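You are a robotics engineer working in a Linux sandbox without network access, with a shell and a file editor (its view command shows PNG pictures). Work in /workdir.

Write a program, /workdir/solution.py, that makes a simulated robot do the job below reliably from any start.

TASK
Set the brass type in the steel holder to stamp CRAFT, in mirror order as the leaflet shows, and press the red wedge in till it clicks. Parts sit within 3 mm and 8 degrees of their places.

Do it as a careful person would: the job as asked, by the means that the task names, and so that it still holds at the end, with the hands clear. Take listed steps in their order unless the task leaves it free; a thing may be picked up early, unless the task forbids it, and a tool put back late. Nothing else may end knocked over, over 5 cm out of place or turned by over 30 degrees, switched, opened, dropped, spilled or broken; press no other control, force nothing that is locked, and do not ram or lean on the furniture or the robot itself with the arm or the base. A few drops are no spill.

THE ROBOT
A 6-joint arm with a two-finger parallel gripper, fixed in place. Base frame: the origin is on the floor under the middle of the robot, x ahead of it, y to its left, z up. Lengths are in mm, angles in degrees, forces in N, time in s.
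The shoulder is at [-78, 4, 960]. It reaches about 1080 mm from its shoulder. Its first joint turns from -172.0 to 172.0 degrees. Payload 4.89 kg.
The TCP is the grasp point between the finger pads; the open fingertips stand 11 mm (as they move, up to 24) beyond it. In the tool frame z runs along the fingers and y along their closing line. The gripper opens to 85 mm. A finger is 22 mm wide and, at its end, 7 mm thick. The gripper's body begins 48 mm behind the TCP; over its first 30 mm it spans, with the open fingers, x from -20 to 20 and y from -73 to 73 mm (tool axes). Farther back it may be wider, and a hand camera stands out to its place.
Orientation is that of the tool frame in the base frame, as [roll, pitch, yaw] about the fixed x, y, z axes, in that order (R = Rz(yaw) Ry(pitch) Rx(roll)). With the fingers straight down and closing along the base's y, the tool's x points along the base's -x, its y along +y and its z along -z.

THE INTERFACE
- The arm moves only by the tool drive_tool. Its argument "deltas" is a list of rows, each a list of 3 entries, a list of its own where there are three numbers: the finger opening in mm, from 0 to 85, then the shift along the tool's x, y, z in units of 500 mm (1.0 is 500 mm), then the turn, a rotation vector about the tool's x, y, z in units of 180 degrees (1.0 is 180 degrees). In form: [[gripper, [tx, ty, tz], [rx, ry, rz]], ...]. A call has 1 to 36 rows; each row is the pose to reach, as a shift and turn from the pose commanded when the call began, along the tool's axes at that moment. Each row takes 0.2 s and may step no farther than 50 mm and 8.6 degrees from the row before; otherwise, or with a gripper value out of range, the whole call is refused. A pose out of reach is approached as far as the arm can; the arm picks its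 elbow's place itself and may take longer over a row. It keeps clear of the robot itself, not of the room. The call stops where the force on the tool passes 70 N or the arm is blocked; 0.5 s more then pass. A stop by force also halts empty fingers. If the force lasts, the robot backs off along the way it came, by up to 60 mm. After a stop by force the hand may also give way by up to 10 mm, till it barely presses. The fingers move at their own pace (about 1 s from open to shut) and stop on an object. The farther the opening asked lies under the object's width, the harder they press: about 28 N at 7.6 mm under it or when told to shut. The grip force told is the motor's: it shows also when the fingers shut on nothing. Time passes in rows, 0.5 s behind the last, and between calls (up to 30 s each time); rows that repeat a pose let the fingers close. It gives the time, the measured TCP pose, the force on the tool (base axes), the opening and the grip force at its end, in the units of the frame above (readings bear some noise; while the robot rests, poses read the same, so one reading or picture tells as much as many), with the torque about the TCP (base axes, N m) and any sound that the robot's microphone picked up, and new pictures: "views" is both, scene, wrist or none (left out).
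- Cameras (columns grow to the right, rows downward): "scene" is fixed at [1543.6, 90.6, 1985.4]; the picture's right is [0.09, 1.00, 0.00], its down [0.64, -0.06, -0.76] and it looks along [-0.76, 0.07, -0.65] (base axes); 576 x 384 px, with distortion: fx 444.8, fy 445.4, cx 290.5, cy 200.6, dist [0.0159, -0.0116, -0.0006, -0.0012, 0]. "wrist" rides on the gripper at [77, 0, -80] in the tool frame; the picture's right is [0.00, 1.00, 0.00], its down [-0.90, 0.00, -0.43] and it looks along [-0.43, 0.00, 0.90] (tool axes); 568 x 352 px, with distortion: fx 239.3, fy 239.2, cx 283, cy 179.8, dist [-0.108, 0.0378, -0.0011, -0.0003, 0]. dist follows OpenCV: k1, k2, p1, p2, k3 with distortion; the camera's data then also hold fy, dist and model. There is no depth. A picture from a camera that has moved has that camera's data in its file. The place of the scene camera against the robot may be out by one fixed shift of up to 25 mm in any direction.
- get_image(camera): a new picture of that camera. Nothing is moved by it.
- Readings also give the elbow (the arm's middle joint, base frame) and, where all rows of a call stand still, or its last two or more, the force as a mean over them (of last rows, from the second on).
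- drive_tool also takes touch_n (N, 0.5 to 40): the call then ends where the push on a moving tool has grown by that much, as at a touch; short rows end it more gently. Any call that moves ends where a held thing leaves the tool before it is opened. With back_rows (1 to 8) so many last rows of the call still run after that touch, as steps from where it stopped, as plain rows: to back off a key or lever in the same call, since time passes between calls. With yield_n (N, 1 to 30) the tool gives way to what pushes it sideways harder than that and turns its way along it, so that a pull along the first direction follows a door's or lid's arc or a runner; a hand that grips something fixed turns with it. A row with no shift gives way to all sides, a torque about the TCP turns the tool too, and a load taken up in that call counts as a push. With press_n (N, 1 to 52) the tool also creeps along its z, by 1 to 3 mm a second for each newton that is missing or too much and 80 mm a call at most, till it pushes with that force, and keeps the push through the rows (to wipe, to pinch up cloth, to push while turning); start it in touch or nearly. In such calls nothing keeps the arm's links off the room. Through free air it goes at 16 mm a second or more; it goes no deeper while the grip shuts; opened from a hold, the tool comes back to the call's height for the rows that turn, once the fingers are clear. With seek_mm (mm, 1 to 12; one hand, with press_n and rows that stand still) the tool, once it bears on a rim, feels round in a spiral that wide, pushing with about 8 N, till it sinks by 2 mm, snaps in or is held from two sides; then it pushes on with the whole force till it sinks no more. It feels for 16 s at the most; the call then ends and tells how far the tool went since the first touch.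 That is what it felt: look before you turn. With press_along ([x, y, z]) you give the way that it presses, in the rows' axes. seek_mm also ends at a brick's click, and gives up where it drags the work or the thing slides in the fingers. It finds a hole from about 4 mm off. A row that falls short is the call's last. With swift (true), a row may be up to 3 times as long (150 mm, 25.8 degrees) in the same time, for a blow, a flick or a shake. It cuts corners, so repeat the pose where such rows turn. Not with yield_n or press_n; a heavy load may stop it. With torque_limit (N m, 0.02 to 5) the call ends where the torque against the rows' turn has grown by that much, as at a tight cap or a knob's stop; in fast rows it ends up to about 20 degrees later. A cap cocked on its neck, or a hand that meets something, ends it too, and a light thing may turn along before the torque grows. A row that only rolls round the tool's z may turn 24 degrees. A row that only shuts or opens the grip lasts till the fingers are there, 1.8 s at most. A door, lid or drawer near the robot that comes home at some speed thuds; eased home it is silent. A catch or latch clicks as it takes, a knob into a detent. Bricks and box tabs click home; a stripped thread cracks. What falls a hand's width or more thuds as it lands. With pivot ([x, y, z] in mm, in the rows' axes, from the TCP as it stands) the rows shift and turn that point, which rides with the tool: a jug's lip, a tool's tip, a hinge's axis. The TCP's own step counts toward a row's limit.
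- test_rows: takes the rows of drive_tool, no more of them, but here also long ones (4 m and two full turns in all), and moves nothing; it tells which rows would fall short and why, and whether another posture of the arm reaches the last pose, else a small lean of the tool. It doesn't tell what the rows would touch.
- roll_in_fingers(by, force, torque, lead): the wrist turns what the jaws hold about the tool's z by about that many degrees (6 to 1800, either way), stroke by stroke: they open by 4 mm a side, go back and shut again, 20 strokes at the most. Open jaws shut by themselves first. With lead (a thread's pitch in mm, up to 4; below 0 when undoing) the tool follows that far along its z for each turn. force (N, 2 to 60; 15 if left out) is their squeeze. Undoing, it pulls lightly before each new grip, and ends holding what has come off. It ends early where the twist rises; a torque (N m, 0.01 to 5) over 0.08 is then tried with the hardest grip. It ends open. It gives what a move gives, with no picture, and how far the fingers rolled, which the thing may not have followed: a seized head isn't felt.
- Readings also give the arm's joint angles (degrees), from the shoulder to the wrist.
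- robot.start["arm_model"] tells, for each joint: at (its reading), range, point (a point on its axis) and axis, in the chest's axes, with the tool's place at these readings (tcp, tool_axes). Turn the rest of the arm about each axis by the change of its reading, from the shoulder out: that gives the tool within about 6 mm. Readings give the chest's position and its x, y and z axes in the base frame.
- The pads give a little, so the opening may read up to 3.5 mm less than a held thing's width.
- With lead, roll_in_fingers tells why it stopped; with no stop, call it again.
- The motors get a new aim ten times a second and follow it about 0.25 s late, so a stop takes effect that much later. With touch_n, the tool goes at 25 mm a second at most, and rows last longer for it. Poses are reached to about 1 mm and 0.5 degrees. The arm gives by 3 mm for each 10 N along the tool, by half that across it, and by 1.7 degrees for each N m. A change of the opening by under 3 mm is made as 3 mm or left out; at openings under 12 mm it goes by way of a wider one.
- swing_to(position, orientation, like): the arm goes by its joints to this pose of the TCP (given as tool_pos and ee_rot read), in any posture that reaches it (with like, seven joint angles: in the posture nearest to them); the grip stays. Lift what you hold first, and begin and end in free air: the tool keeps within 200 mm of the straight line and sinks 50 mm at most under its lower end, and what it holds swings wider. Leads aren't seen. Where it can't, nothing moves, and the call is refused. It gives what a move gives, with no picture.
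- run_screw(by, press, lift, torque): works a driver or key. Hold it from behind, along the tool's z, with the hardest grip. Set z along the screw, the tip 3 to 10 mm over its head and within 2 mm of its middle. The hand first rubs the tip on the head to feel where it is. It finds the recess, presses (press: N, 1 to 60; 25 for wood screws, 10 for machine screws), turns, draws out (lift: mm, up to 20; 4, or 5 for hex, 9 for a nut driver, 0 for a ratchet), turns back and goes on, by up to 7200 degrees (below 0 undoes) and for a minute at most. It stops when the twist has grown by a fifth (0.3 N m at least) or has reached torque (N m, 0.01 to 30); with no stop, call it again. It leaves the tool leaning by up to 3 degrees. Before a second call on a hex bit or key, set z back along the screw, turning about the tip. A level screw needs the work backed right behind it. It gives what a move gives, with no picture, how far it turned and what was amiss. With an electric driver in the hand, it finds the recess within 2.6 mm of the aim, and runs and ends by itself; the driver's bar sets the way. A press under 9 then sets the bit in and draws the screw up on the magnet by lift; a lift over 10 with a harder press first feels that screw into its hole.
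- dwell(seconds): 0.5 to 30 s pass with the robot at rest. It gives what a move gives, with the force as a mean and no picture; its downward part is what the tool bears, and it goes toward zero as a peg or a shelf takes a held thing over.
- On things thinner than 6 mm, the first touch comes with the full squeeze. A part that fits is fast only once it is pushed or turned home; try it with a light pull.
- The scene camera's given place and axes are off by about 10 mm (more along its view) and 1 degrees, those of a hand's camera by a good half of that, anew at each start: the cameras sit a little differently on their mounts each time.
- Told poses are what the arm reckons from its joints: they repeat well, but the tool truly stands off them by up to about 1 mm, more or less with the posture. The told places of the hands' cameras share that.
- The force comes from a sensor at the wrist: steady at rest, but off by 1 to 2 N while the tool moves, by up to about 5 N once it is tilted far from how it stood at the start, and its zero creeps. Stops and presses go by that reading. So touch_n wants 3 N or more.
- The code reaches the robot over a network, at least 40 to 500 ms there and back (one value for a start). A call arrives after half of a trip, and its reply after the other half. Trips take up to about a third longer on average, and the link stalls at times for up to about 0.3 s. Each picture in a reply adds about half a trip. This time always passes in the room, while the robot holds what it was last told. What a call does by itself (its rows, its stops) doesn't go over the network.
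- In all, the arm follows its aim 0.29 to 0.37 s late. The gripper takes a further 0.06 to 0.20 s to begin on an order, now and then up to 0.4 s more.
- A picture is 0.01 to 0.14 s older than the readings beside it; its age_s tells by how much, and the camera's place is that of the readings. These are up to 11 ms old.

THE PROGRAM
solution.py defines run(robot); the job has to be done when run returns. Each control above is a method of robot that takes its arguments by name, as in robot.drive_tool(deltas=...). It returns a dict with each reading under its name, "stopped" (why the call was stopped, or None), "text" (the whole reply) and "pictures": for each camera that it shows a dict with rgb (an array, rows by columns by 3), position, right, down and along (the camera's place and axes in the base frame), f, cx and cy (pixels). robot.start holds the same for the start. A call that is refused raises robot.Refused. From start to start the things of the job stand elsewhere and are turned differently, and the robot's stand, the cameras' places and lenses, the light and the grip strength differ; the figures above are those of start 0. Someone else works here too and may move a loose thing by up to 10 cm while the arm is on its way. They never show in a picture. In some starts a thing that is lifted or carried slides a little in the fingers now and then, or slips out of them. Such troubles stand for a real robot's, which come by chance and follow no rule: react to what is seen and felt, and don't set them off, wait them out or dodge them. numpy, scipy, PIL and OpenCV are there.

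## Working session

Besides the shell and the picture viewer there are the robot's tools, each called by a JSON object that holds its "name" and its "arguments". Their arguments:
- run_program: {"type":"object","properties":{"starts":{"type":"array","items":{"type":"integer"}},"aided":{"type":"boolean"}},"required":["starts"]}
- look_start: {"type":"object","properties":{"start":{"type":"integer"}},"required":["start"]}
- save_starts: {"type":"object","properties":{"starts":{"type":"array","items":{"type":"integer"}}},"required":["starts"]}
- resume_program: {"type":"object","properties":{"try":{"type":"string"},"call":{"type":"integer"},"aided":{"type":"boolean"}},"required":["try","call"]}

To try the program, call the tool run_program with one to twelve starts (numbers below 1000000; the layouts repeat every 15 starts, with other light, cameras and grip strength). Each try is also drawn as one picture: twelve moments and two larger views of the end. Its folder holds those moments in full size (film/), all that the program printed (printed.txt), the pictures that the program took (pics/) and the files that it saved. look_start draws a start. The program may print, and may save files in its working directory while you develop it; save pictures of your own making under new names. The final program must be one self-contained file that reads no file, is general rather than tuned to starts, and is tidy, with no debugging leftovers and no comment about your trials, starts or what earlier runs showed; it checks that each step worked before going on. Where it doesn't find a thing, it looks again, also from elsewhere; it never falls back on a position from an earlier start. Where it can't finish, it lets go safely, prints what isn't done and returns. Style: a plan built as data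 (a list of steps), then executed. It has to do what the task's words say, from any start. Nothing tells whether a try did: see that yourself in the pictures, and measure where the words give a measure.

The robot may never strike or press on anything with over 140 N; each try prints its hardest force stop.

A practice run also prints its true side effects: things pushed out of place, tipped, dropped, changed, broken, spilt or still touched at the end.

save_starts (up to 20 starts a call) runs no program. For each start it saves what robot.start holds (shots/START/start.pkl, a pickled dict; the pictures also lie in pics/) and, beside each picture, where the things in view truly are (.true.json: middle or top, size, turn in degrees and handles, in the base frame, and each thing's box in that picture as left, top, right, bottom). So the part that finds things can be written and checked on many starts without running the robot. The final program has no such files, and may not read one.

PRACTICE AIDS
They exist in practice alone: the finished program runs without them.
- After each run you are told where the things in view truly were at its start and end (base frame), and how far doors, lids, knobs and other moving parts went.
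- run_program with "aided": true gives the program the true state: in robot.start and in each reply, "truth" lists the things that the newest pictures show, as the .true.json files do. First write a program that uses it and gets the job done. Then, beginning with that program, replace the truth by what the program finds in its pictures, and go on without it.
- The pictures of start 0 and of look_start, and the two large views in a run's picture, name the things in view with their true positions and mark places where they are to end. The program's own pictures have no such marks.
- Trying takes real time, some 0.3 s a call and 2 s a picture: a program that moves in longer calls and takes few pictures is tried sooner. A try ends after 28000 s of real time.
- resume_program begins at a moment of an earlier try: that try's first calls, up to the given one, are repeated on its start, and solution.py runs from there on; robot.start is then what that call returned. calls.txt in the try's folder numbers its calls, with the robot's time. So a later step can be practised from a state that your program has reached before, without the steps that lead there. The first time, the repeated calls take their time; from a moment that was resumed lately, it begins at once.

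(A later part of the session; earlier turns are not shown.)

```bash
cd /workdir && cat dev/52_hand.py
```

```text
# ---------------------------------------------------------------- taking hold and letting go

LEANS = (0, 7, -7, 14, -14, 22, -22)
STEEP_LEANS = (30, -30, 38, -38, 46, -46, 55, -55)
TIPPINGS = ((-30, 60), (60, -30))
SPREAD = 12.0           # how much wider than a part the fingers open
REGRASP = 9.0           # the cost of setting a part down and taking it anew


@dataclass
class Grasp:
    pose: np.ndarray    # of the tool, in the part's frame
    width: float
    cost: float
    lean: float         # of the tool when it sets the part down
    rough: bool = False     # whether it takes no more than what sticks out


def make_grasp(part, quarter, lean, ahead, lift, lean_down):
    """Fingers on two sides of a part, their lowest corner lift above its foot, their tips ahead of its middle."""
    length, width, height = np.abs(quarter[:3, :3].T) @ part.size
    tips = shift(ahead, 0, lift - height / 2 + PAD * abs(np.sin(np.radians(lean)))) @ hanging(0, lean)
    side = place(inverse(tips), lattice(corners((-length / 2, 0, -height / 2), (length / 2, 0, height / 2)), (12, 1, 12)))
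    covered = length * height * np.mean((np.abs(side[:, 0]) < PAD) & (side[:, 2] < 0))
    cost = 0.1 * min(abs(lean), 30) + 0.03 * max(0, 150 - covered) + 0.2 * max(0, 22 - width)
    return Grasp(quarter @ tips @ shift(z=-fingertip(width)), width, cost, lean_down)


def setting_grasps(part):
    """Grasps of an upright part that keep the fingers above the holder and behind the part's leading face."""
    lift = SLOT_DEPTH + (6.0 if part.name == WEDGE else 1.5)
    grasps = []
    for side, lean in itertools.product((1, -1), LEANS):
        slope = max(0, -side * np.tan(np.radians(lean))) * (TYPE_HEIGHT - lift)
        ahead = side * (part.size[0] / 2 - 1.5 - PAD * np.cos(np.radians(lean)) - slope)
        grasps.append(make_grasp(part, turn(z=90 - 90 * side), lean, ahead, lift, lean))
    return grasps


def carrying_grasps(part, pose):
    return [make_grasp(part, quarter, lean, ahead, share * np.abs(quarter[:3, 2]) @ part.size, lean)
            for quarter in part.quarters(pose) for lean in (*LEANS, *STEEP_LEANS)
            for ahead in (0, 5, -5) for share in (0.25, 0.55)]


def tipping_grasps(part, pose):
    """Grasps from which a quarter turn about the fingers' closing line brings the part's top further up."""
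    grasps = []
    for quarter, (lean, lean_down), lift in itertools.product(part.quarters(pose), TIPPINGS, (2.5, 6.0)):
        half = np.abs(quarter[:3, 0]) @ part.size / 2
        rising = -np.sign(lean)
        if rising * quarter[2, 0] > quarter[2, 2] + 0.5:
            ahead = rising * max(0, 2.5 + PAD * abs(np.sin(np.radians(lean_down))) - half)
            grasps.append(make_grasp(part, quarter, lean, ahead, lift, lean_down))
    return grasps


def plucking_grasps(part, pose):
    """Grasps of what sticks out of a part that lies askew, or low in the slot or between other things."""
    points, grasps = place(pose, lattice(part.box, (12, 12, 12))), []
    level = pose[:3, np.abs(pose[2, :3]).argmin()]
    for yaw, lean, ahead, depth in itertools.product(range(0, 360, 90), LEANS, (0, 5, -5, 10, -10), np.arange(2.3, 23)):
        height = points[:, 2].max() - depth + PAD * abs(np.sin(np.radians(lean)))
        tips = shift(*pose[:2, 3], height) @ turn(z=heading(level) + yaw) @ shift(ahead) @ hanging(0, lean)
        x, y, z = place(inverse(tips), points).T
        between = y[(np.abs(x) < PAD) & (z < 0)]
        if len(between) > 40 and np.ptp(between) > np.ptp(y) - 3:
            cost = 0.1 * abs(lean) + 60 * max(0, 0.4 - len(between) / len(points)) + 1.5 * max(0, np.ptp(y) - 24)
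            grasps.append(Grasp(inverse(pose) @ tips @ shift(z=-fingertip(np.ptp(y))), np.ptp(y), cost, lean, True))
    return grasps


class Hand:
    """Picks parts up the right way round, setting them down in between where one grasp won't do."""

    def __init__(self, pilot, eye):
        self.pilot, self.eye, self.arm = pilot, eye, pilot.arm

    @property
    def bench(self):
        return self.pilot.bench

    def ranked(self, part, pose, grasps):
        """The grasps that can be made with the part at this pose, each with its cost, the best first."""
        costs = [grasp.cost + self.pilot.cost(pose @ grasp.pose, grasp.width + SPREAD, part) for grasp in grasps]
        return [(costs[k], grasps[k]) for k in np.argsort(costs)
                if costs[k] < np.inf and self.pilot.clearance(pose @ grasps[k].pose, grasps[k].width, part) > 0.5]

    def fitting(self, part, goals):
        """The best grasps with which the part can be brought to all these poses. The wedge goes in either way round."""
        grasps = []
        for grasp in setting_grasps(part):
            cost = grasp.cost + max(self.pilot.cost(goal @ grasp.pose, grasp.width + SPREAD, part) for goal in goals)
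            if cost < np.inf:
                grasps.append(replace(grasp, cost=cost))
        return sorted(grasps, key=lambda grasp: grasp.cost)[:8]

    def direct(self, part, pose, fitting):
        """The cost, the grasp and the part's pose for taking it straight to the holder."""
        turns = (0, 180) if part.name == WEDGE else (0,)
        options = [(cost, grasp, pose @ turn(z=yaw)) for yaw in turns if tilt(pose) < 25
                   for cost, grasp in self.ranked(part, pose @ turn(z=yaw), fitting)]
        return min(options, key=lambda option: option[0], default=(np.inf, None, pose))

    def outlook(self, part, pose, fitting):
        """What it will still cost to get the part to the holder from this pose."""
        if tilt(pose) < 45:
            return self.direct(part, pose, fitting[:3])[0]
        ranked = self.ranked(part, pose, tipping_grasps(part, pose))
        return (REGRASP + 4) * round(tilt(pose) / 90) + (ranked[0][0] if ranked else np.inf)

    def resting_place(self, part, grasp, fitting):
        """The cost and the pose of the best place to set the part down from this grasp."""
        options = [(np.inf, None)]
        for (rank, spot), yaw in itertools.product(enumerate(self.bench.spots(part)), range(0, 360, 30)):
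            pose = hanging(yaw, grasp.lean) @ inverse(grasp.pose)
            pose = part.resting(shift(*(spot - pose[:3, 3])) @ pose, self.bench.height)
            cost = 0.3 * rank + self.pilot.cost(pose @ grasp.pose, grasp.width + SPREAD, part)
            if cost < min(options, key=lambda option: option[0])[0]:
                options.append((cost + min(self.outlook(part, pose, fitting), 50), pose))
        return min(options, key=lambda option: option[0])

    def transfer(self, part, fitting):
        """The cost of the best way to set the part down elsewhere, and the grasp for it."""
        options = [(np.inf, None)]
        for kind, worth in ((tipping_grasps, 0), (carrying_grasps, 0), (plucking_grasps, 45)):
            if min(cost for cost, _ in options) > worth:
                for cost, grasp in self.ranked(part, part.pose, kind(part, part.pose))[:3]:
                    options.append((cost + REGRASP + self.resting_place(part, grasp, fitting)[0], grasp))
        return min(options, key=lambda option: option[0])

    def fetch(self, part, goals):
        """Ends with the part in the hand, in a grasp that suits these poses."""
        for _ in range(8):
            if not part.sure:
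                self.eye.locate(part)
            if not (fitting := self.fitting(part, goals)):
                raise Trouble(f"the place of {part.name} is out of reach")
            cost, grasp, part.pose = self.direct(part, part.pose, fitting)
            detour, other = self.transfer(part, fitting) if cost > REGRASP + fitting[0].cost else (np.inf, None)
            if min(cost, detour) == np.inf:
                raise Trouble(f"the fingers can't get at {part.name}")
            if cost <= detour:
                if self.pick(part, grasp):
                    return
            elif self.pick(part, other):
                self.set_aside(fitting)
        raise Trouble(f"{part.name} can't be taken the right way round")

    def pick(self, part, grasp):
        """Lifts the part. Returns False where the pictures on the way call for a new plan."""
        pilot, opening = self.pilot, grasp.width + SPREAD
        goal = part.pose @ grasp.pose
        pilot.travel(pilot.raised(goal, HOVER), opening)
        for _ in range(3):
            view = self.eye.snap()
            self.eye.refresh(view, part)
            pose = self.eye.refit(part, view, part.pose)
            if pose is None or norm((pose - part.pose)[:3, 3]) > 5:
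                if part.missed is None or norm(part.missed - part.pose[:3, 3]) > 3:
                    part.missed, part.sure = part.pose[:3, 3], False
                    return False
                pose = part.pose    # a closer look has found it here all the same
            part.pose, goal = pose, pose @ grasp.pose
            if pilot.cost(goal, opening, part) == np.inf:
                return False
            if norm((goal - self.arm.pose)[:3, 3]) < 1.2:
                break
            pilot.approach(goal)
        part.sure = False
        if grasp.rough and pilot.feel(-2.5 * UP, 3.0, 0.6):
            pilot.go(shift(z=0.7) @ self.arm.aim)
        if not (min(part.size) if grasp.rough else grasp.width) - 3.5 < self.arm.grip(0) < grasp.width + 2.5:
            pilot.failures.append(goal)
            self.arm.grip(opening)
            raise Trouble(f"the fingers did not close on {part.name} as they should")
        miss = (inverse(goal) @ self.arm.pose)[:3, 3] * [1, 0, 1]
        pilot.held, pilot.grasp = part, replace(grasp, pose=grasp.pose @ shift(*miss))
        pilot.rise(CROSSING + 4)
        return True

    def check_hold(self, view):
        """Measures how the held part sits in the fingers: how far a letter has slid down, or the wedge ahead."""
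        pilot, part = self.pilot, self.pilot.held
        slack = (2, 0.5, 0, 0, 0, 0) if part.name == WEDGE else (0, 0.5, 3, 0, 0, 0)
        pose = self.eye.refit(part, view, part.pose, slack, heading(view.tool[:3, 0]))
        if pose is None or norm((pose - part.pose)[:3, 3]) > 8:
            raise Trouble(f"{part.name} has shifted in the fingers")
        part.pose, pilot.grasp = pose, replace(pilot.grasp, pose=inverse(pose) @ view.tool)

    def set_aside(self, fitting):
        """Sets the held part down on a clear piece of the bench."""
        pilot, part, grasp = self.pilot, self.pilot.held, self.pilot.grasp
        for _ in range(3):
            pose = self.resting_place(part, grasp, fitting)[1]
            if pose is None:
                raise Trouble(f"there is no place to set {part.name} down")
            pilot.travel(pilot.raised(pose @ grasp.pose, HOVER))
            self.eye.refresh(self.eye.snap())
            clear = self.bench.room(pose[None, :3, 3], part)[0] > 22
            if clear and pilot.cost(pose @ grasp.pose, grasp.width + SPREAD, part) < np.inf:
                break
        pilot.approach(shift(z=9) @ pose @ grasp.pose)
        if not pilot.feel(-18 * UP):
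            pilot.failures.append(pose @ grasp.pose)
            raise Trouble(f"{part.name} found no rest on the bench")
        self.release()

    def release(self):
        """Opens the fingers and rises clear."""
        pilot, part = self.pilot, self.pilot.held
        part.pose, part.sure, pilot.held = pilot.load, False, None
        self.arm.grip(pilot.grasp.width + SPREAD)
        pilot.approach(pilot.raised(self.arm.aim, 20))
        pilot.rise(HOVER - 20)
```

```bash
cd /workdir && cat dev/50_pilot.py dev/40_relief.py
```

```text
# ---------------------------------------------------------------- moving among the things

HOUSING = 66.0          # the radius of the wrist's housings
CROSSING = 42.0         # the hand and its load cross the bench above this height
HOVER = 55.0


@functools.lru_cache(maxsize=None)
def hand_points(gap):
    """Points on the hand in the tool frame, and the room that each wants beyond that of the fingers."""
    fingers = np.concatenate([lattice(block, (3, 4, 2)) for block in finger_blocks(gap)])
    body = [min(-0.54 * z, 52) * bearing(angle) + z * UP for angle in range(0, 360, 20) for z in range(-78, -200, -17)]
    bulk = np.r_[body, lattice(corners((55, -22, -120), (100, 22, -66)), (4, 4, 4))]
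    return np.r_[fingers, bulk], np.r_[np.zeros(len(fingers)), np.full(len(bulk), 5.0)]


class Pilot:
    """Moves the hand, and the part that it holds, clear of the things on the bench."""

    def __init__(self, arm):
        self.arm = arm
        self.bench = None
        self.held = None
        self.grasp = None
        self.failures = []

    @property
    def load(self):
        """The pose of the held part."""
        return self.arm.pose @ inverse(self.grasp.pose)

    def clearance(self, pose, gap, part=None, crossing=False):
        """The least room round the hand at a pose. The part that it is to take or to carry is no obstacle."""
        points, extra = hand_points(round(gap))
        load = place(inverse(self.grasp.pose), lattice(part.box, (4, 4, 4))) if crossing and part else np.zeros((0, 3))
        points = np.r_[place(pose, np.r_[points, load]), self.arm.posture(pose)[4]]
        extra = np.r_[extra, np.zeros(len(load)), [HOUSING] * 3]
        above = points[:, 2] - extra - self.bench.height - crossing * CROSSING
        return min((self.bench.room(points, part) - extra).min(), 4 * above.min())

    def cost(self, pose, gap, part):
        """How awkward it is to work at a pose; infinite where the hand can't get there."""
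        if not self.arm.reaches(pose):
            return np.inf
        clearance = self.clearance(pose, gap, part)
        if clearance < 1:
            return np.inf
        _, bend, swivel, roll, _ = self.arm.posture(pose)
        failed = sum(norm(pose[:3, 3] - other[:3, 3]) < 8 and norm(rotvec(inverse(pose) @ other)) < 20
                     for other in self.failures)
        return (0.12 * max(0, 35 - bend) + 0.04 * max(0, abs(swivel - 90) - 30) + 0.02 * max(0, abs(roll) - 110)
                + 0.06 * max(0, 13 - clearance) ** 2 + 5 * failed)

    def raised(self, pose, lift):
        return self.arm.within_reach(shift(z=max(lift, 0)) @ pose, min(self.arm.posture(pose)[1], 14))

    def route(self, goal, gaps):
        """The corners of the lowest clear way up, over and down to the goal."""
        arm, start = self.arm, self.arm.aim
        for least, top in itertools.product((6, 1), np.arange(min(start[2, 3], goal[2, 3]), self.bench.height + 330, 12)):
            ends = [arm.within_reach(self.raised(pose, top - pose[2, 3]), 11) for pose in (start, goal)]
            plumb = [arm.within_reach(shift(*pose[:3, 3]) @ hanging(yaw_and_swing(pose)[0]), 20) for pose in ends]
            for way in (ends, [ends[0], *plumb, ends[1]]):
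                poses = itertools.chain(way[:1], *(arm.line(a, b, 10) for a, b in zip(way, way[1:])))
                if all(arm.reaches(pose, 8, 3) and self.clearance(pose, gap, self.held, True) >= least
                       for pose in poses for gap in gaps):
                    return way
        raise Trouble("there is no clear way")

    def travel(self, goal, opening=None):
        if not self.arm.reaches(goal, 3, 3):
            raise Trouble("the place is out of reach")
        opening = None if self.held else opening
        way = self.route(goal, {round(self.arm.gap), round(self.arm.gap if opening is None else opening)})
        self.go(way[0])
        for pose in way[1:]:
            self.go(pose, opening)
        self.go(goal)

    def go(self, goal, opening=None):
        """A straight move through free air."""
        step = inverse(self.arm.aim) @ goal
        if norm(step[:3, 3]) + norm(rotvec(step)) > 0.05 or opening not in (None, self.arm.opening):
            self.check(self.arm.move(goal, 30 if self.held else ROW_MM, opening))

    def approach(self, goal):
        """A slow straight move that ends at a touch."""
        for _ in range(2):
            stop = self.arm.follow(self.arm.line(self.arm.aim, goal, 5), touch_n=6.0)
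            if not stop:
                break
            self.check()
        else:
            self.failures.append(goal)
        self.check(stop)

    def settle(self, goal):
        """Takes out the arm's small error of place."""
        error = goal[:3, 3] - self.arm.pose[:3, 3]
        if 0.3 < norm(error) < 4:
            self.go(shift(*error) @ self.arm.aim)

    def feel(self, way, force=4.0, stride=1.2):
        touched = self.arm.feel(way, force, stride)
        self.check()
        return touched

    def rise(self, lift=HOVER):
        self.go(self.raised(self.arm.aim, lift))

    def check(self, stop=None):
        """Raises Trouble where the held part is gone or the arm has stopped short."""
        if self.held and (self.arm.gap < min(self.held.size) - 4 or "left the tool" in self.arm.reply["text"]):
            part, self.held = self.held, None
            part.pose, part.sure = part.resting(self.arm.pose @ inverse(self.grasp.pose), self.bench.height), False
            raise Trouble(f"{part.name} slipped out of the fingers")
        if stop:
            raise Trouble(stop)


# ---------------------------------------------------------------- the bench

USUAL_HEIGHT = 750.0    # only to aim the first pictures; the bench's own height is measured
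LEVELS = np.array([7, 10, 13, 16, 20, 25, 30, 36, 45, 55, 70, 90, 120, 160, 210, 270, 400])


def relief(left, right):
    """Points on the edges that two pictures, taken side by side at one height, both show."""
    baseline, focal = right.eye - left.eye, left.focal[0]
    u, v = np.meshgrid(np.arange(-480.0, 260), np.arange(-340.0, 340))
    rays = place(turn(z=heading(baseline)), np.stack([u / focal, v / focal, -np.ones_like(u)], -1))
    images, masks = [], []
    for view in (left, right):
        pixels = view.project(view.eye + rays)
        images.append(np.uint8(15 * sample(view.shine, pixels)))
        masks.append(cv2.erode(sample(view.shown(), pixels), np.ones((13, 13))) > 0.5)
    matcher = cv2.StereoSGBM_create(16, 192, 7, 400, 3000, disp12MaxDiff=1, uniquenessRatio=15,
                                    speckleWindowSize=150, speckleRange=1)
    disparity = matcher.compute(*images) / 16
    edge = cv2.blur(np.abs(cv2.Sobel(np.float32(images[0]), -1, 1, 0)) / 8, (3, 3)) > 3.5
    rows, columns = np.nonzero(edge & masks[0] & (disparity > 16))
    disparity = disparity[rows, columns]
    columns_right = np.int32(np.round(columns - disparity))
    windows = [np.lib.stride_tricks.sliding_window_view(np.pad(image, 5), (11, 11)) for image in images]
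    a, b = (np.float32(w[rows, c]).reshape(-1, 121) for w, c in zip(windows, (columns, columns_right)))
    a, b = a - a.mean(1, keepdims=True), b - b.mean(1, keepdims=True)
    alike = (a * b).sum(1) > 0.8 * np.sqrt((a * a).sum(1) * (b * b).sum(1))
    points = left.eye + rays[rows, columns] * (focal * norm(baseline) / disparity)[:, None]
    return points[alike & masks[1][rows, columns_right]]


def likely_areas(view, arm):
    """Where the scene camera sees clusters of brass and red specks on a plain top within reach, best first."""
    ground = cv2.medianBlur(np.uint8(view.rgb), 15).astype(np.float32)
    shade = (view.rgb + 5) / (ground + 5)
    plain = cv2.blur(np.float32(np.abs(shade - 1).max(-1) < 0.15), (21, 21)) > 0.62
    speck = (shade[..., 2] < 0.55) & (shade[..., 0] > 1.45 * shade[..., 2]) & plain & (ground[..., 1] > 70)
    _, _, stats, pixels = cv2.connectedComponentsWithStats(np.uint8(speck))
    small = (stats[:, cv2.CC_STAT_AREA] >= 5) & (stats[:, 2:4].max(1) < 16)
    points = view.ground(np.r_[pixels[small], [view.centre]], USUAL_HEIGHT)[:-1]
    points = [point for point in points if abs(arm.outward(point)[0]) < 130 and 400 < arm.outward(point)[1] < 1080]
    areas = []
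    while points:
        cluster = max(([p for p in points if norm(p - point) < 280] for point in points), key=len)
        if len(cluster) > 1:
            areas.append((np.min(cluster, 0) + np.max(cluster, 0)) / 2)
        points = [p for p in points if norm(p - np.mean(cluster, 0)) > 330]
    return areas


class Bench:
    """What stands on the bench: the holder and the loose parts as blocks, all else as a relief."""

    def __init__(self, middle, height, points, foot):
        self.middle, self.height, self.foot = middle, height, foot
        self.grid = Grid(middle, 600, 2.0)
        self.parts = {name: Part(name) for name in [*STROKES, WEDGE]}
        self.holder = None
        self.seated = []
        self.firm = []
        self.points = points[(points[:, 2] > height - 20) & (points[:, 2] < height + 320)]
        self.chart()

    def chart(self):
        """Works out how far each cell is from what rises above each level. Tall things may rise on, out of sight."""
        points = self.points - self.height * UP
        tall = points[points[:, 2] > 70][::5]
        away = (tall - self.foot) * [1, 1, 0]
        rising = away / np.linalg.norm(away, axis=1, keepdims=True) + 1.6 * UP
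        points = np.concatenate([points] + [tall + step * rising for step in range(10, 200, 5)])
        column, row = np.round(self.grid.index(points)).T
        cells = (self.grid.count,) * 2, [(-0.5, self.grid.count - 0.5)] * 2
        total, count = (np.histogram2d(row, column, *cells, weights=w)[0] for w in (points[:, 2], None))
        tops = np.where(count > 1, total / np.maximum(count, 1), 0)
        aside = [cv2.distanceTransform(np.uint8(tops <= level), cv2.DIST_L2, 5) for level in LEVELS[:-1]]
        self.aside = np.minimum(np.stack(aside, -1), 100) * self.grid.cell

    def adopt(self, pose, size):
        """Takes a newly found block out of the relief, and notes that there is bench under it."""
        self.points = self.points[block_distance(pose, size, self.points) > 8]
        self.firm.append(pose[:2, 3])

    def move_holder(self, pose):
        for part in self.seated:
            part.pose = pose @ inverse(self.holder) @ part.pose
        self.holder = pose

    def loose(self):
        """The parts that have been seen and are still to be set."""
        return [part for part in map(self.parts.get, (*WORD, WEDGE)) if part.pose is not None and part not in self.seated]

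    def blocks(self, without=None):
        parts = [part for part in self.parts.values() if part.pose is not None and part is not without]
        holder = [] if self.holder is None else [(self.holder @ shift(z=-HOLDER[2] / 2), HOLDER)]
        return [(part.pose, part.size) for part in parts] + holder

    def screens(self, without=None):
        """The corners of the loose parts, a little enlarged, to blank them in a picture."""
        return [place(part.pose, corners(-part.size / 2 - 1.5, part.size / 2 + 1.5))
                for part in self.parts.values() if part.pose is not None and part is not without]

    def on_holder(self, point):
        return self.holder is not None and (np.abs(place(inverse(self.holder), point)[:2]) < HOLDER[:2] / 2).all()

    def rim(self, point):
        """The height below which a part at this point is hidden."""
        return self.holder[2, 3] if self.on_holder(point) else 0.0

    def lateral(self, points):
        column, row = np.clip(np.round(self.grid.index(points)), 0, self.grid.count - 1).astype(int).T
        return self.aside[row, column]

    def is_print(self, point):
        """Whether what seems to lie at this point is a picture on something tall, such as the leaflet."""
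        return self.lateral(point)[np.searchsorted(LEVELS, 45)] < 12

    def room(self, points, without=None):
        """How far each point is from the nearest thing on the bench."""
        lateral = self.lateral(points)
        above = np.maximum(points[:, 2:] - self.height - LEVELS[1:], 0)
        room = np.sqrt(((lateral + np.minimum(lateral, 2)) ** 2 + above ** 2).min(1))
        return np.min([room] + [block_distance(*block, points) for block in self.blocks(without)], 0)

    def spots(self, part):
        """Clear places between the things, where there is sure to be bench."""
        hull = cv2.convexHull(np.float32(self.firm))
        points = Grid(self.middle, 450, 15.0).points(self.height + 5).reshape(-1, 3)
        points = points[[cv2.pointPolygonTest(hull, point[:2].tolist(), True) > 8 for point in points]]
        cost = (-np.minimum(self.room(points, part), 70) + 0.08 * np.linalg.norm(points - part.pose[:3, 3], axis=1)
                + 0.1 * np.abs(np.linalg.norm((points - self.foot)[:, :2], axis=1) - 730))
        chosen = []
        for point in points[np.argsort(cost)]:
            if len(chosen) < 8 and self.room(point[None], part)[0] > 26 and all(norm(point - c) > 40 for c in chosen):
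                chosen.append(point)
        return chosen


def block_distance(pose, size, points):
    return np.linalg.norm(np.maximum(np.abs((points - pose[:3, 3]) @ pose[:3, :3]) - size / 2, 0), axis=1)
```

```bash
cd /workdir && cat dev/51_eye.py
```

```text
# ---------------------------------------------------------------- finding the things

CALIBRATION_VIEWS = [(-135, 0, 150, 0), (-45, 20, 150, 0), (45, 0, 150, 0), (135, 20, 150, 0),
                     (90, -15, 200, 20), (0, 0, 220, 15), (-90, -15, 200, 20)]
PERCHES = (0, 18, 36)   # a dropped letter may stand on the bench, on the holder or on the row


def middle_of(parts):
    return np.mean([part.pose[:3, 3] for part in parts], 0)


def views_of(pairs):
    return list(dict.fromkeys(itertools.chain(*pairs)))


class Eye:
    """Keeps the model of the bench up to date with the camera on the hand."""

    def __init__(self, robot, pilot):
        self.robot, self.pilot, self.arm = robot, pilot, pilot.arm
        self.lens = inverse(self.arm.pose) @ View(robot.start["pictures"]["wrist"]).told
        self.mount = np.zeros(6)

    @property
    def bench(self):
        return self.pilot.bench

    def snap(self):
        view = View(self.robot.get_image(camera="wrist")["pictures"]["wrist"], self.mount, gap=self.arm.gap)
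        view.tool = self.arm.pose = view.told @ inverse(self.lens)
        if self.pilot.held:
            self.pilot.held.pose = self.pilot.load
        return view

    def look(self, target, yaw=None, lean=0, distance=170, high=10, play=30):
        """A picture of a point, so many degrees above the middle, from about this side; None if there is no such place."""
        if yaw is None:
            yaw, play = yaw_and_swing(self.arm.aim)[0], 180
        gap = self.arm.gap if self.pilot.held else OPEN
        changes = itertools.product(range(-play, play + 1, 15), (0, -12, 12, -24, 24), (0, 40))
        for spin, tip, back in sorted(changes, key=lambda change: np.abs(change) @ (1, 3, 2)):
            hand = hanging(yaw + spin, lean + tip)
            camera = hand @ self.lens @ turn(x=high)
            pose = shift(*(target - (distance + back) * camera[:3, 2] - camera[:3, 3])) @ hand
            if self.arm.reaches(pose, 20) and self.pilot.clearance(pose, gap, self.pilot.held, True) > 8:
                self.pilot.travel(pose, OPEN)
                return self.snap()
        return None

    def overviews(self, point):
        """Sets of pictures from higher up: first round a point, then round all the bench."""
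        inward = self.arm.outward(self.bench.middle)[0] + 180
        ring = [self.bench.middle + 150 * bearing(inward + angle) for angle in range(45, 360, 90)]
        for targets in ([point], ring):
            views = [self.look(target, inward + side, 10, 260, 8, 60) for side in (70, -70) for target in targets]
            yield [view for view in views if view]

    # The first survey

    def survey(self):
        """Finds the bench with the type on it, measures the camera's place, and notes where everything lies."""
        areas = likely_areas(View(self.robot.get_image(camera="scene")["pictures"]["scene"]), self.arm)
        azimuth = self.arm.outward(tool_pose(self.robot.start)[:3, 3])[0]
        around = [self.arm.foot * [1, 1, 0] + 750 * bearing(azimuth + side) + USUAL_HEIGHT * UP for side in (0, 40, -40)]
        for area in areas[:1] + around + areas[1:]:
            pairs = self.sweep(area)
            letters = self.chart(pairs, [], area) if pairs else []
            if 0 < len(letters) < 4:
                pairs += self.sweep(middle_of(letters))
                letters = self.chart(pairs, [], middle_of(letters))
            if len(letters) > 1:
                break
        else:
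            raise Trouble("the type is not to be seen")
        close, height = self.calibrate(letters)
        self.chart(pairs, close, middle_of(letters), height)
        views = views_of(pairs)
        self.locate_holder(views)
        wedge = self.bench.parts[WEDGE]
        for point in self.leads(wedge, views, self.bench.middle)[:1]:
            wedge.pose = shift(*point) @ turn(y=90)

    def sweep(self, area):
        """Pairs of pictures from high up, to both sides of a point. The camera leads, to see what lies ahead."""
        azimuth, radius = self.arm.outward(area)
        middle = self.arm.foot * [1, 1, 0] + np.clip(radius, 600, 740) * bearing(azimuth) + (USUAL_HEIGHT + 250) * UP
        self.pilot.go(self.arm.within_reach(shift(z=max(0, middle[2] - self.arm.aim[2, 3])) @ self.arm.aim, 25), 0)
        while abs(spin := azimuth - self.arm.outward(self.arm.aim[:3, 3])[0]) > 45:
            self.pilot.go(shift(*self.arm.foot) @ turn(z=30 * np.sign(spin)) @ shift(*-self.arm.foot) @ self.arm.aim)
        pairs = []
        for side in (90, -90):
            views, tall = [], np.zeros((0, 3))
            for offset in (-40, 40, 120, 200):
                station = middle + offset * bearing(azimuth + side)
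                pose = self.arm.within_reach(shift(*station) @ hanging(azimuth + side, 10), 25)
                if not self.arm.reaches(pose) or (np.linalg.norm((tall - station)[:, :2], axis=1) < 110).sum() > 100:
                    break
                self.pilot.go(pose)
                views.append(self.snap())
                if len(views) > 1:
                    points = relief(*views[-2:])
                    tall = points[points[:, 2] > middle[2] - 60]
            pairs += zip(views, views[1:])
        return pairs

    def chart(self, pairs, close, middle, height=None):
        """Builds the model of the bench from the pictures. Returns the letters of the word that they show."""
        points, views = np.concatenate([relief(*pair) for pair in pairs]), views_of(pairs) + close
        if height is None:
            near = np.exp(-((points - middle)[:, :2] ** 2).sum(1) / 170 ** 2)
            counts, heights = np.histogram(points[:, 2], USUAL_HEIGHT + np.arange(-200, 150, 4), weights=near)
            height = heights[ndimage.gaussian_filter1d(np.float32(counts), 2).argmax()]
        self.pilot.bench = bench = Bench(np.r_[middle[:2], height], height, points, self.arm.foot)
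        seen = [(view, *fit) for view in views for fit in find_letters(view, height + TYPE_HEIGHT)
                if not bench.is_print(fit[1][:3, 3])]
        for _, letter, near, _ in seen:
            same = [(view, pose, match) for view, name, pose, match in seen
                    if name == letter and norm((pose - near)[:3, 3]) < 35]
            pose, miss = triangulate(same)
            if len(same) > 1 and miss < 18 and abs(pose[2, 3] - height) < 50:
                part = bench.parts[letter]
                part.sure = miss < 5 and abs(part.foot(pose) - height) < 5
                part.pose = part.resting(pose, height) if part.sure else pose
                bench.adopt(part.pose, part.size)
        bench.chart()
        return [bench.parts[letter] for letter in WORD if bench.parts[letter].pose is not None]

    def calibrate(self, letters):
        """Looks at the letters from all round and fits the camera's place. Returns the views and the bench's height."""
        for part in sorted(letters, key=lambda part: abs(self.arm.outward(part.pose[:3, 3])[1] - 680)):
            face = (part.pose @ FACE)[:3, 3]
            inward = self.arm.outward(face)[0] + 180
            views = [view for yaw, *stance in CALIBRATION_VIEWS if (view := self.look(face, inward + yaw, *stance))]
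            height, scatter = face[2], np.inf
            for least in (0.78, 0.86):
                sightings = [(view, letter, view.project((pose @ FACE)[:3, 3])) for view in views
                             for letter, pose, _ in find_letters(view, height, least=least)
                             if letter in WORD and not self.bench.is_print(pose[:3, 3])]
                if len(views) >= 5 and len(sightings) >= 10:
                    height, scatter = fit_mount(sightings, height)
            if scatter < 0.7:
                return views, height - TYPE_HEIGHT
            self.mount[:] = 0
        raise Trouble("the pictures of the type do not agree")

    # The holder

    def locate_holder(self, views=()):
        """Measures the holder where it was, else wherever these or wider pictures show something like it."""
        bench, old = self.bench, self.bench.holder
        if old is not None and self.measure_holder(old):
            return
        for views in itertools.chain([views], self.overviews(bench.middle if old is None else old[:3, 3])):
            for pose in find_holders(views, bench.height + HOLDER[2], Grid(bench.middle, 400, 2.0)) if views else []:
                backwards = old is not None and pose[:3, 0] @ old[:3, 0] < 0
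                if not bench.is_print(pose[:3, 3]) and self.measure_holder(pose @ turn(z=180 * backwards)):
                    return
        raise Trouble("the holder is not to be seen")

    def measure_holder(self, pose):
        """Looks at the holder near this pose from both ends and notes its place. Returns whether it is there."""
        views = [self.look(pose[:3, 3], heading(pose[:3, 0]) + end, 0, 175, 12) for end in (0, 180)]
        views = [view for view in views if view] or [self.look(pose[:3, 3])]
        if views[0] is None:
            return False
        for _ in range(2):      # its long edges alone fit anywhere along its length
            fits = [fit_holder(views, pose @ shift(along), self.bench.screens()) for along in range(-96, 97, 8)]
            pose, share = max(fits, key=lambda fit: fit[1])
        if share > 0.5:
            self.bench.move_holder(pose)
            self.bench.adopt(pose @ shift(z=-HOLDER[2] / 2), HOLDER)
            self.bench.chart()
        return share > 0.5

    def confirm_holder(self, view):
        """Whether a picture shows the holder in its place. Its long edges, which show best, are fitted anew."""
        pose, share = fit_holder([view], self.bench.holder, self.bench.screens(), (3, 2, 1.25), (0, 2, 0, 0, 0, 2))
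        if share > 0.42:
            self.bench.move_holder(pose)
        return share > 0.42

    def holder_stayed(self):
        """Measures the holder anew. Returns whether it is still in its place."""
        old = self.bench.holder
        self.locate_holder()
        change = inverse(old) @ self.bench.holder
        return norm(change[:3, 3]) < 2 and norm(rotvec(change)) < 2

    # The loose parts

    def leads(self, part, views, near):
        """Points where the pictures show something like the part, the likeliest first."""
        bench, points = self.bench, []
        for view in views:
            points += [(point, 1) for point in blobs(view, part, bench.height + 10, bench.screens(part))]
            if part.name != WEDGE:
                points += [(pose[:3, 3], 4) for rise in PERCHES
                           for letter, pose, _ in find_letters(view, bench.height + TYPE_HEIGHT + rise) if letter == part.name]
        points = [(point, weight) for point, weight in points if norm(point - bench.middle) < 500 and not bench.is_print(point)]
        ranks = [norm(point - near) - 60 * min(4, sum(w for p, w in points if norm(p - point) < 20)) for point, _ in points]
        chosen = []
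        for k in np.argsort(ranks):
            if all(norm(points[k][0] - point) > 25 for point in chosen):
                chosen.append(points[k][0])
        return chosen

    def locate(self, part):
        """Finds out where and how the part lies: where it was, else wherever wider pictures lead."""
        last = self.bench.middle if part.pose is None else part.pose[:3, 3]
        if part.pose is not None and self.examine(part, last):
            return
        for views in self.overviews(np.r_[last[:2], self.bench.height]):
            for view in views:
                self.refresh(view, part)
            if any(self.examine(part, point) for point in self.leads(part, views, last)[:4]):
                return
        raise Trouble(f"{part.name} is not to be seen")

    def examine(self, part, point):
        """Looks for the part near a point, from several sides, and notes its pose. Returns whether it is there."""
        bench, glyphs, patches, yaw = self.bench, [], [], None
        for spin in (0, 120, -120):
            view = self.look(point) if yaw is None else self.look(point, yaw + spin, play=45)
            if view is None:
                continue
            if yaw is None:
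                yaw = yaw_and_swing(view.tool)[0]
            fits = [fit for rise in PERCHES if part.name != WEDGE
                    for fit in find_letters(view, bench.height + TYPE_HEIGHT + rise, point, 50, 0.78) if fit[0] == part.name]
            near = [p for p in blobs(view, part, point[2], bench.screens(part)) if norm(p - point) < 45]
            if fits:
                glyphs.append((view, *max(fits, key=lambda fit: fit[2])[1:]))
            if near:
                patches.append((view, min(near, key=lambda p: norm(p - point))))
            if glyphs or patches:
                point = glyphs[-1][1][:3, 3] if glyphs else patches[-1][1]
            elif spin:
                return False
        pose = self.read_glyph(part, glyphs) if len(glyphs) > 1 else None
        if pose is None and len(patches) > 1:
            pose = self.read_outline(part, *map(list, zip(*patches)))
        if pose is None:
            return False
        part.pose, part.sure = part.steadied(pose, max(bench.height, bench.rim(pose[:3, 3]) - SLOT_DEPTH)), True
        bench.adopt(part.pose, part.size)
        bench.chart()
        return True

    def read_glyph(self, part, glyphs):
        """The pose of a letter whose glyph shows in several pictures, or None."""
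        pose, miss = triangulate(glyphs)
        pose, match = fit_letter([view for view, _, _ in glyphs], part.name, pose, FREE)
        return pose if miss < 4 and match > 0.85 else None

    def read_outline(self, part, views, points):
        """The pose of a part from its outline in these pictures and in low ones of its sides, or None."""
        middle, miss = crossing(views, points)
        if miss > 10 or not -5 < middle[2] - self.bench.height < 70:
            return None
        part.pose = guess_pose([self.outline(part, view, middle) for view in views], middle)
        middle = part.pose[:3, 3]
        sides = [self.look(middle, heading((part.pose @ quarter)[:3, 0]), -18, 125, 0, 15)
                 for quarter in part.quarters(part.pose)]
        views += [view for view in sides if view]
        misfits = [self.outline(part, view, middle) for view in views]
        pose = guess_pose(misfits, middle)
        pose, misfit = fit_outline(misfits, pose if part.name == WEDGE else turn_to_glyph(views, part.name, pose), FREE)
        return pose if misfit < 0.2 else None

    def outline(self, part, view, middle):
        hidden = () if part is self.pilot.held else (self.bench.screens(part), self.bench.rim(middle))
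        return outline_misfit(view, part, middle, *hidden)

    def refit(self, part, view, pose, slack=LEVEL, yaw=0.0):
        """The part's pose in a picture, near the expected one, or None if it isn't there."""
        if part.shows_glyph(pose, view):
            pose, match = fit_letter([view], part.name, pose, slack, yaw)
            return pose if match > (0.7 if part is self.pilot.held else 0.8) else None     # the fingers cast shade
        pose, misfit = fit_outline([self.outline(part, view, pose[:3, 3])], pose, slack, yaw)
        return pose if misfit < 0.2 else None

    def refresh(self, view, without=None):
        """Notes the loose parts that a picture shows away from where they were."""
        bench = self.bench
        found = [(bench.parts[letter], pose) for letter, pose, _ in find_letters(view, bench.height + TYPE_HEIGHT, least=0.9)]
        wedge = bench.parts[WEDGE]
        if wedge.pose is not None and view.sees(wedge.pose[:3, 3]):
            last = wedge.pose[:3, 3]
            points = sorted(blobs(view, wedge, last[2]), key=lambda point: norm(point - last))
            found += [(wedge, shift(*(point - last)) @ wedge.pose) for point in points[:1] if norm(point - last) < 130]
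        for part, pose in found:
            moved = part.pose is None or norm((pose - part.pose)[:2, 3]) > 22
            if moved and part not in (without, self.pilot.held, *bench.seated) and not bench.is_print(pose[:3, 3]):
                if sample(view.shown(bench.screens(part)), view.project([(pose @ FACE)[:3, 3]]))[0] > 0.5:
                    part.pose, part.sure = pose, False
```

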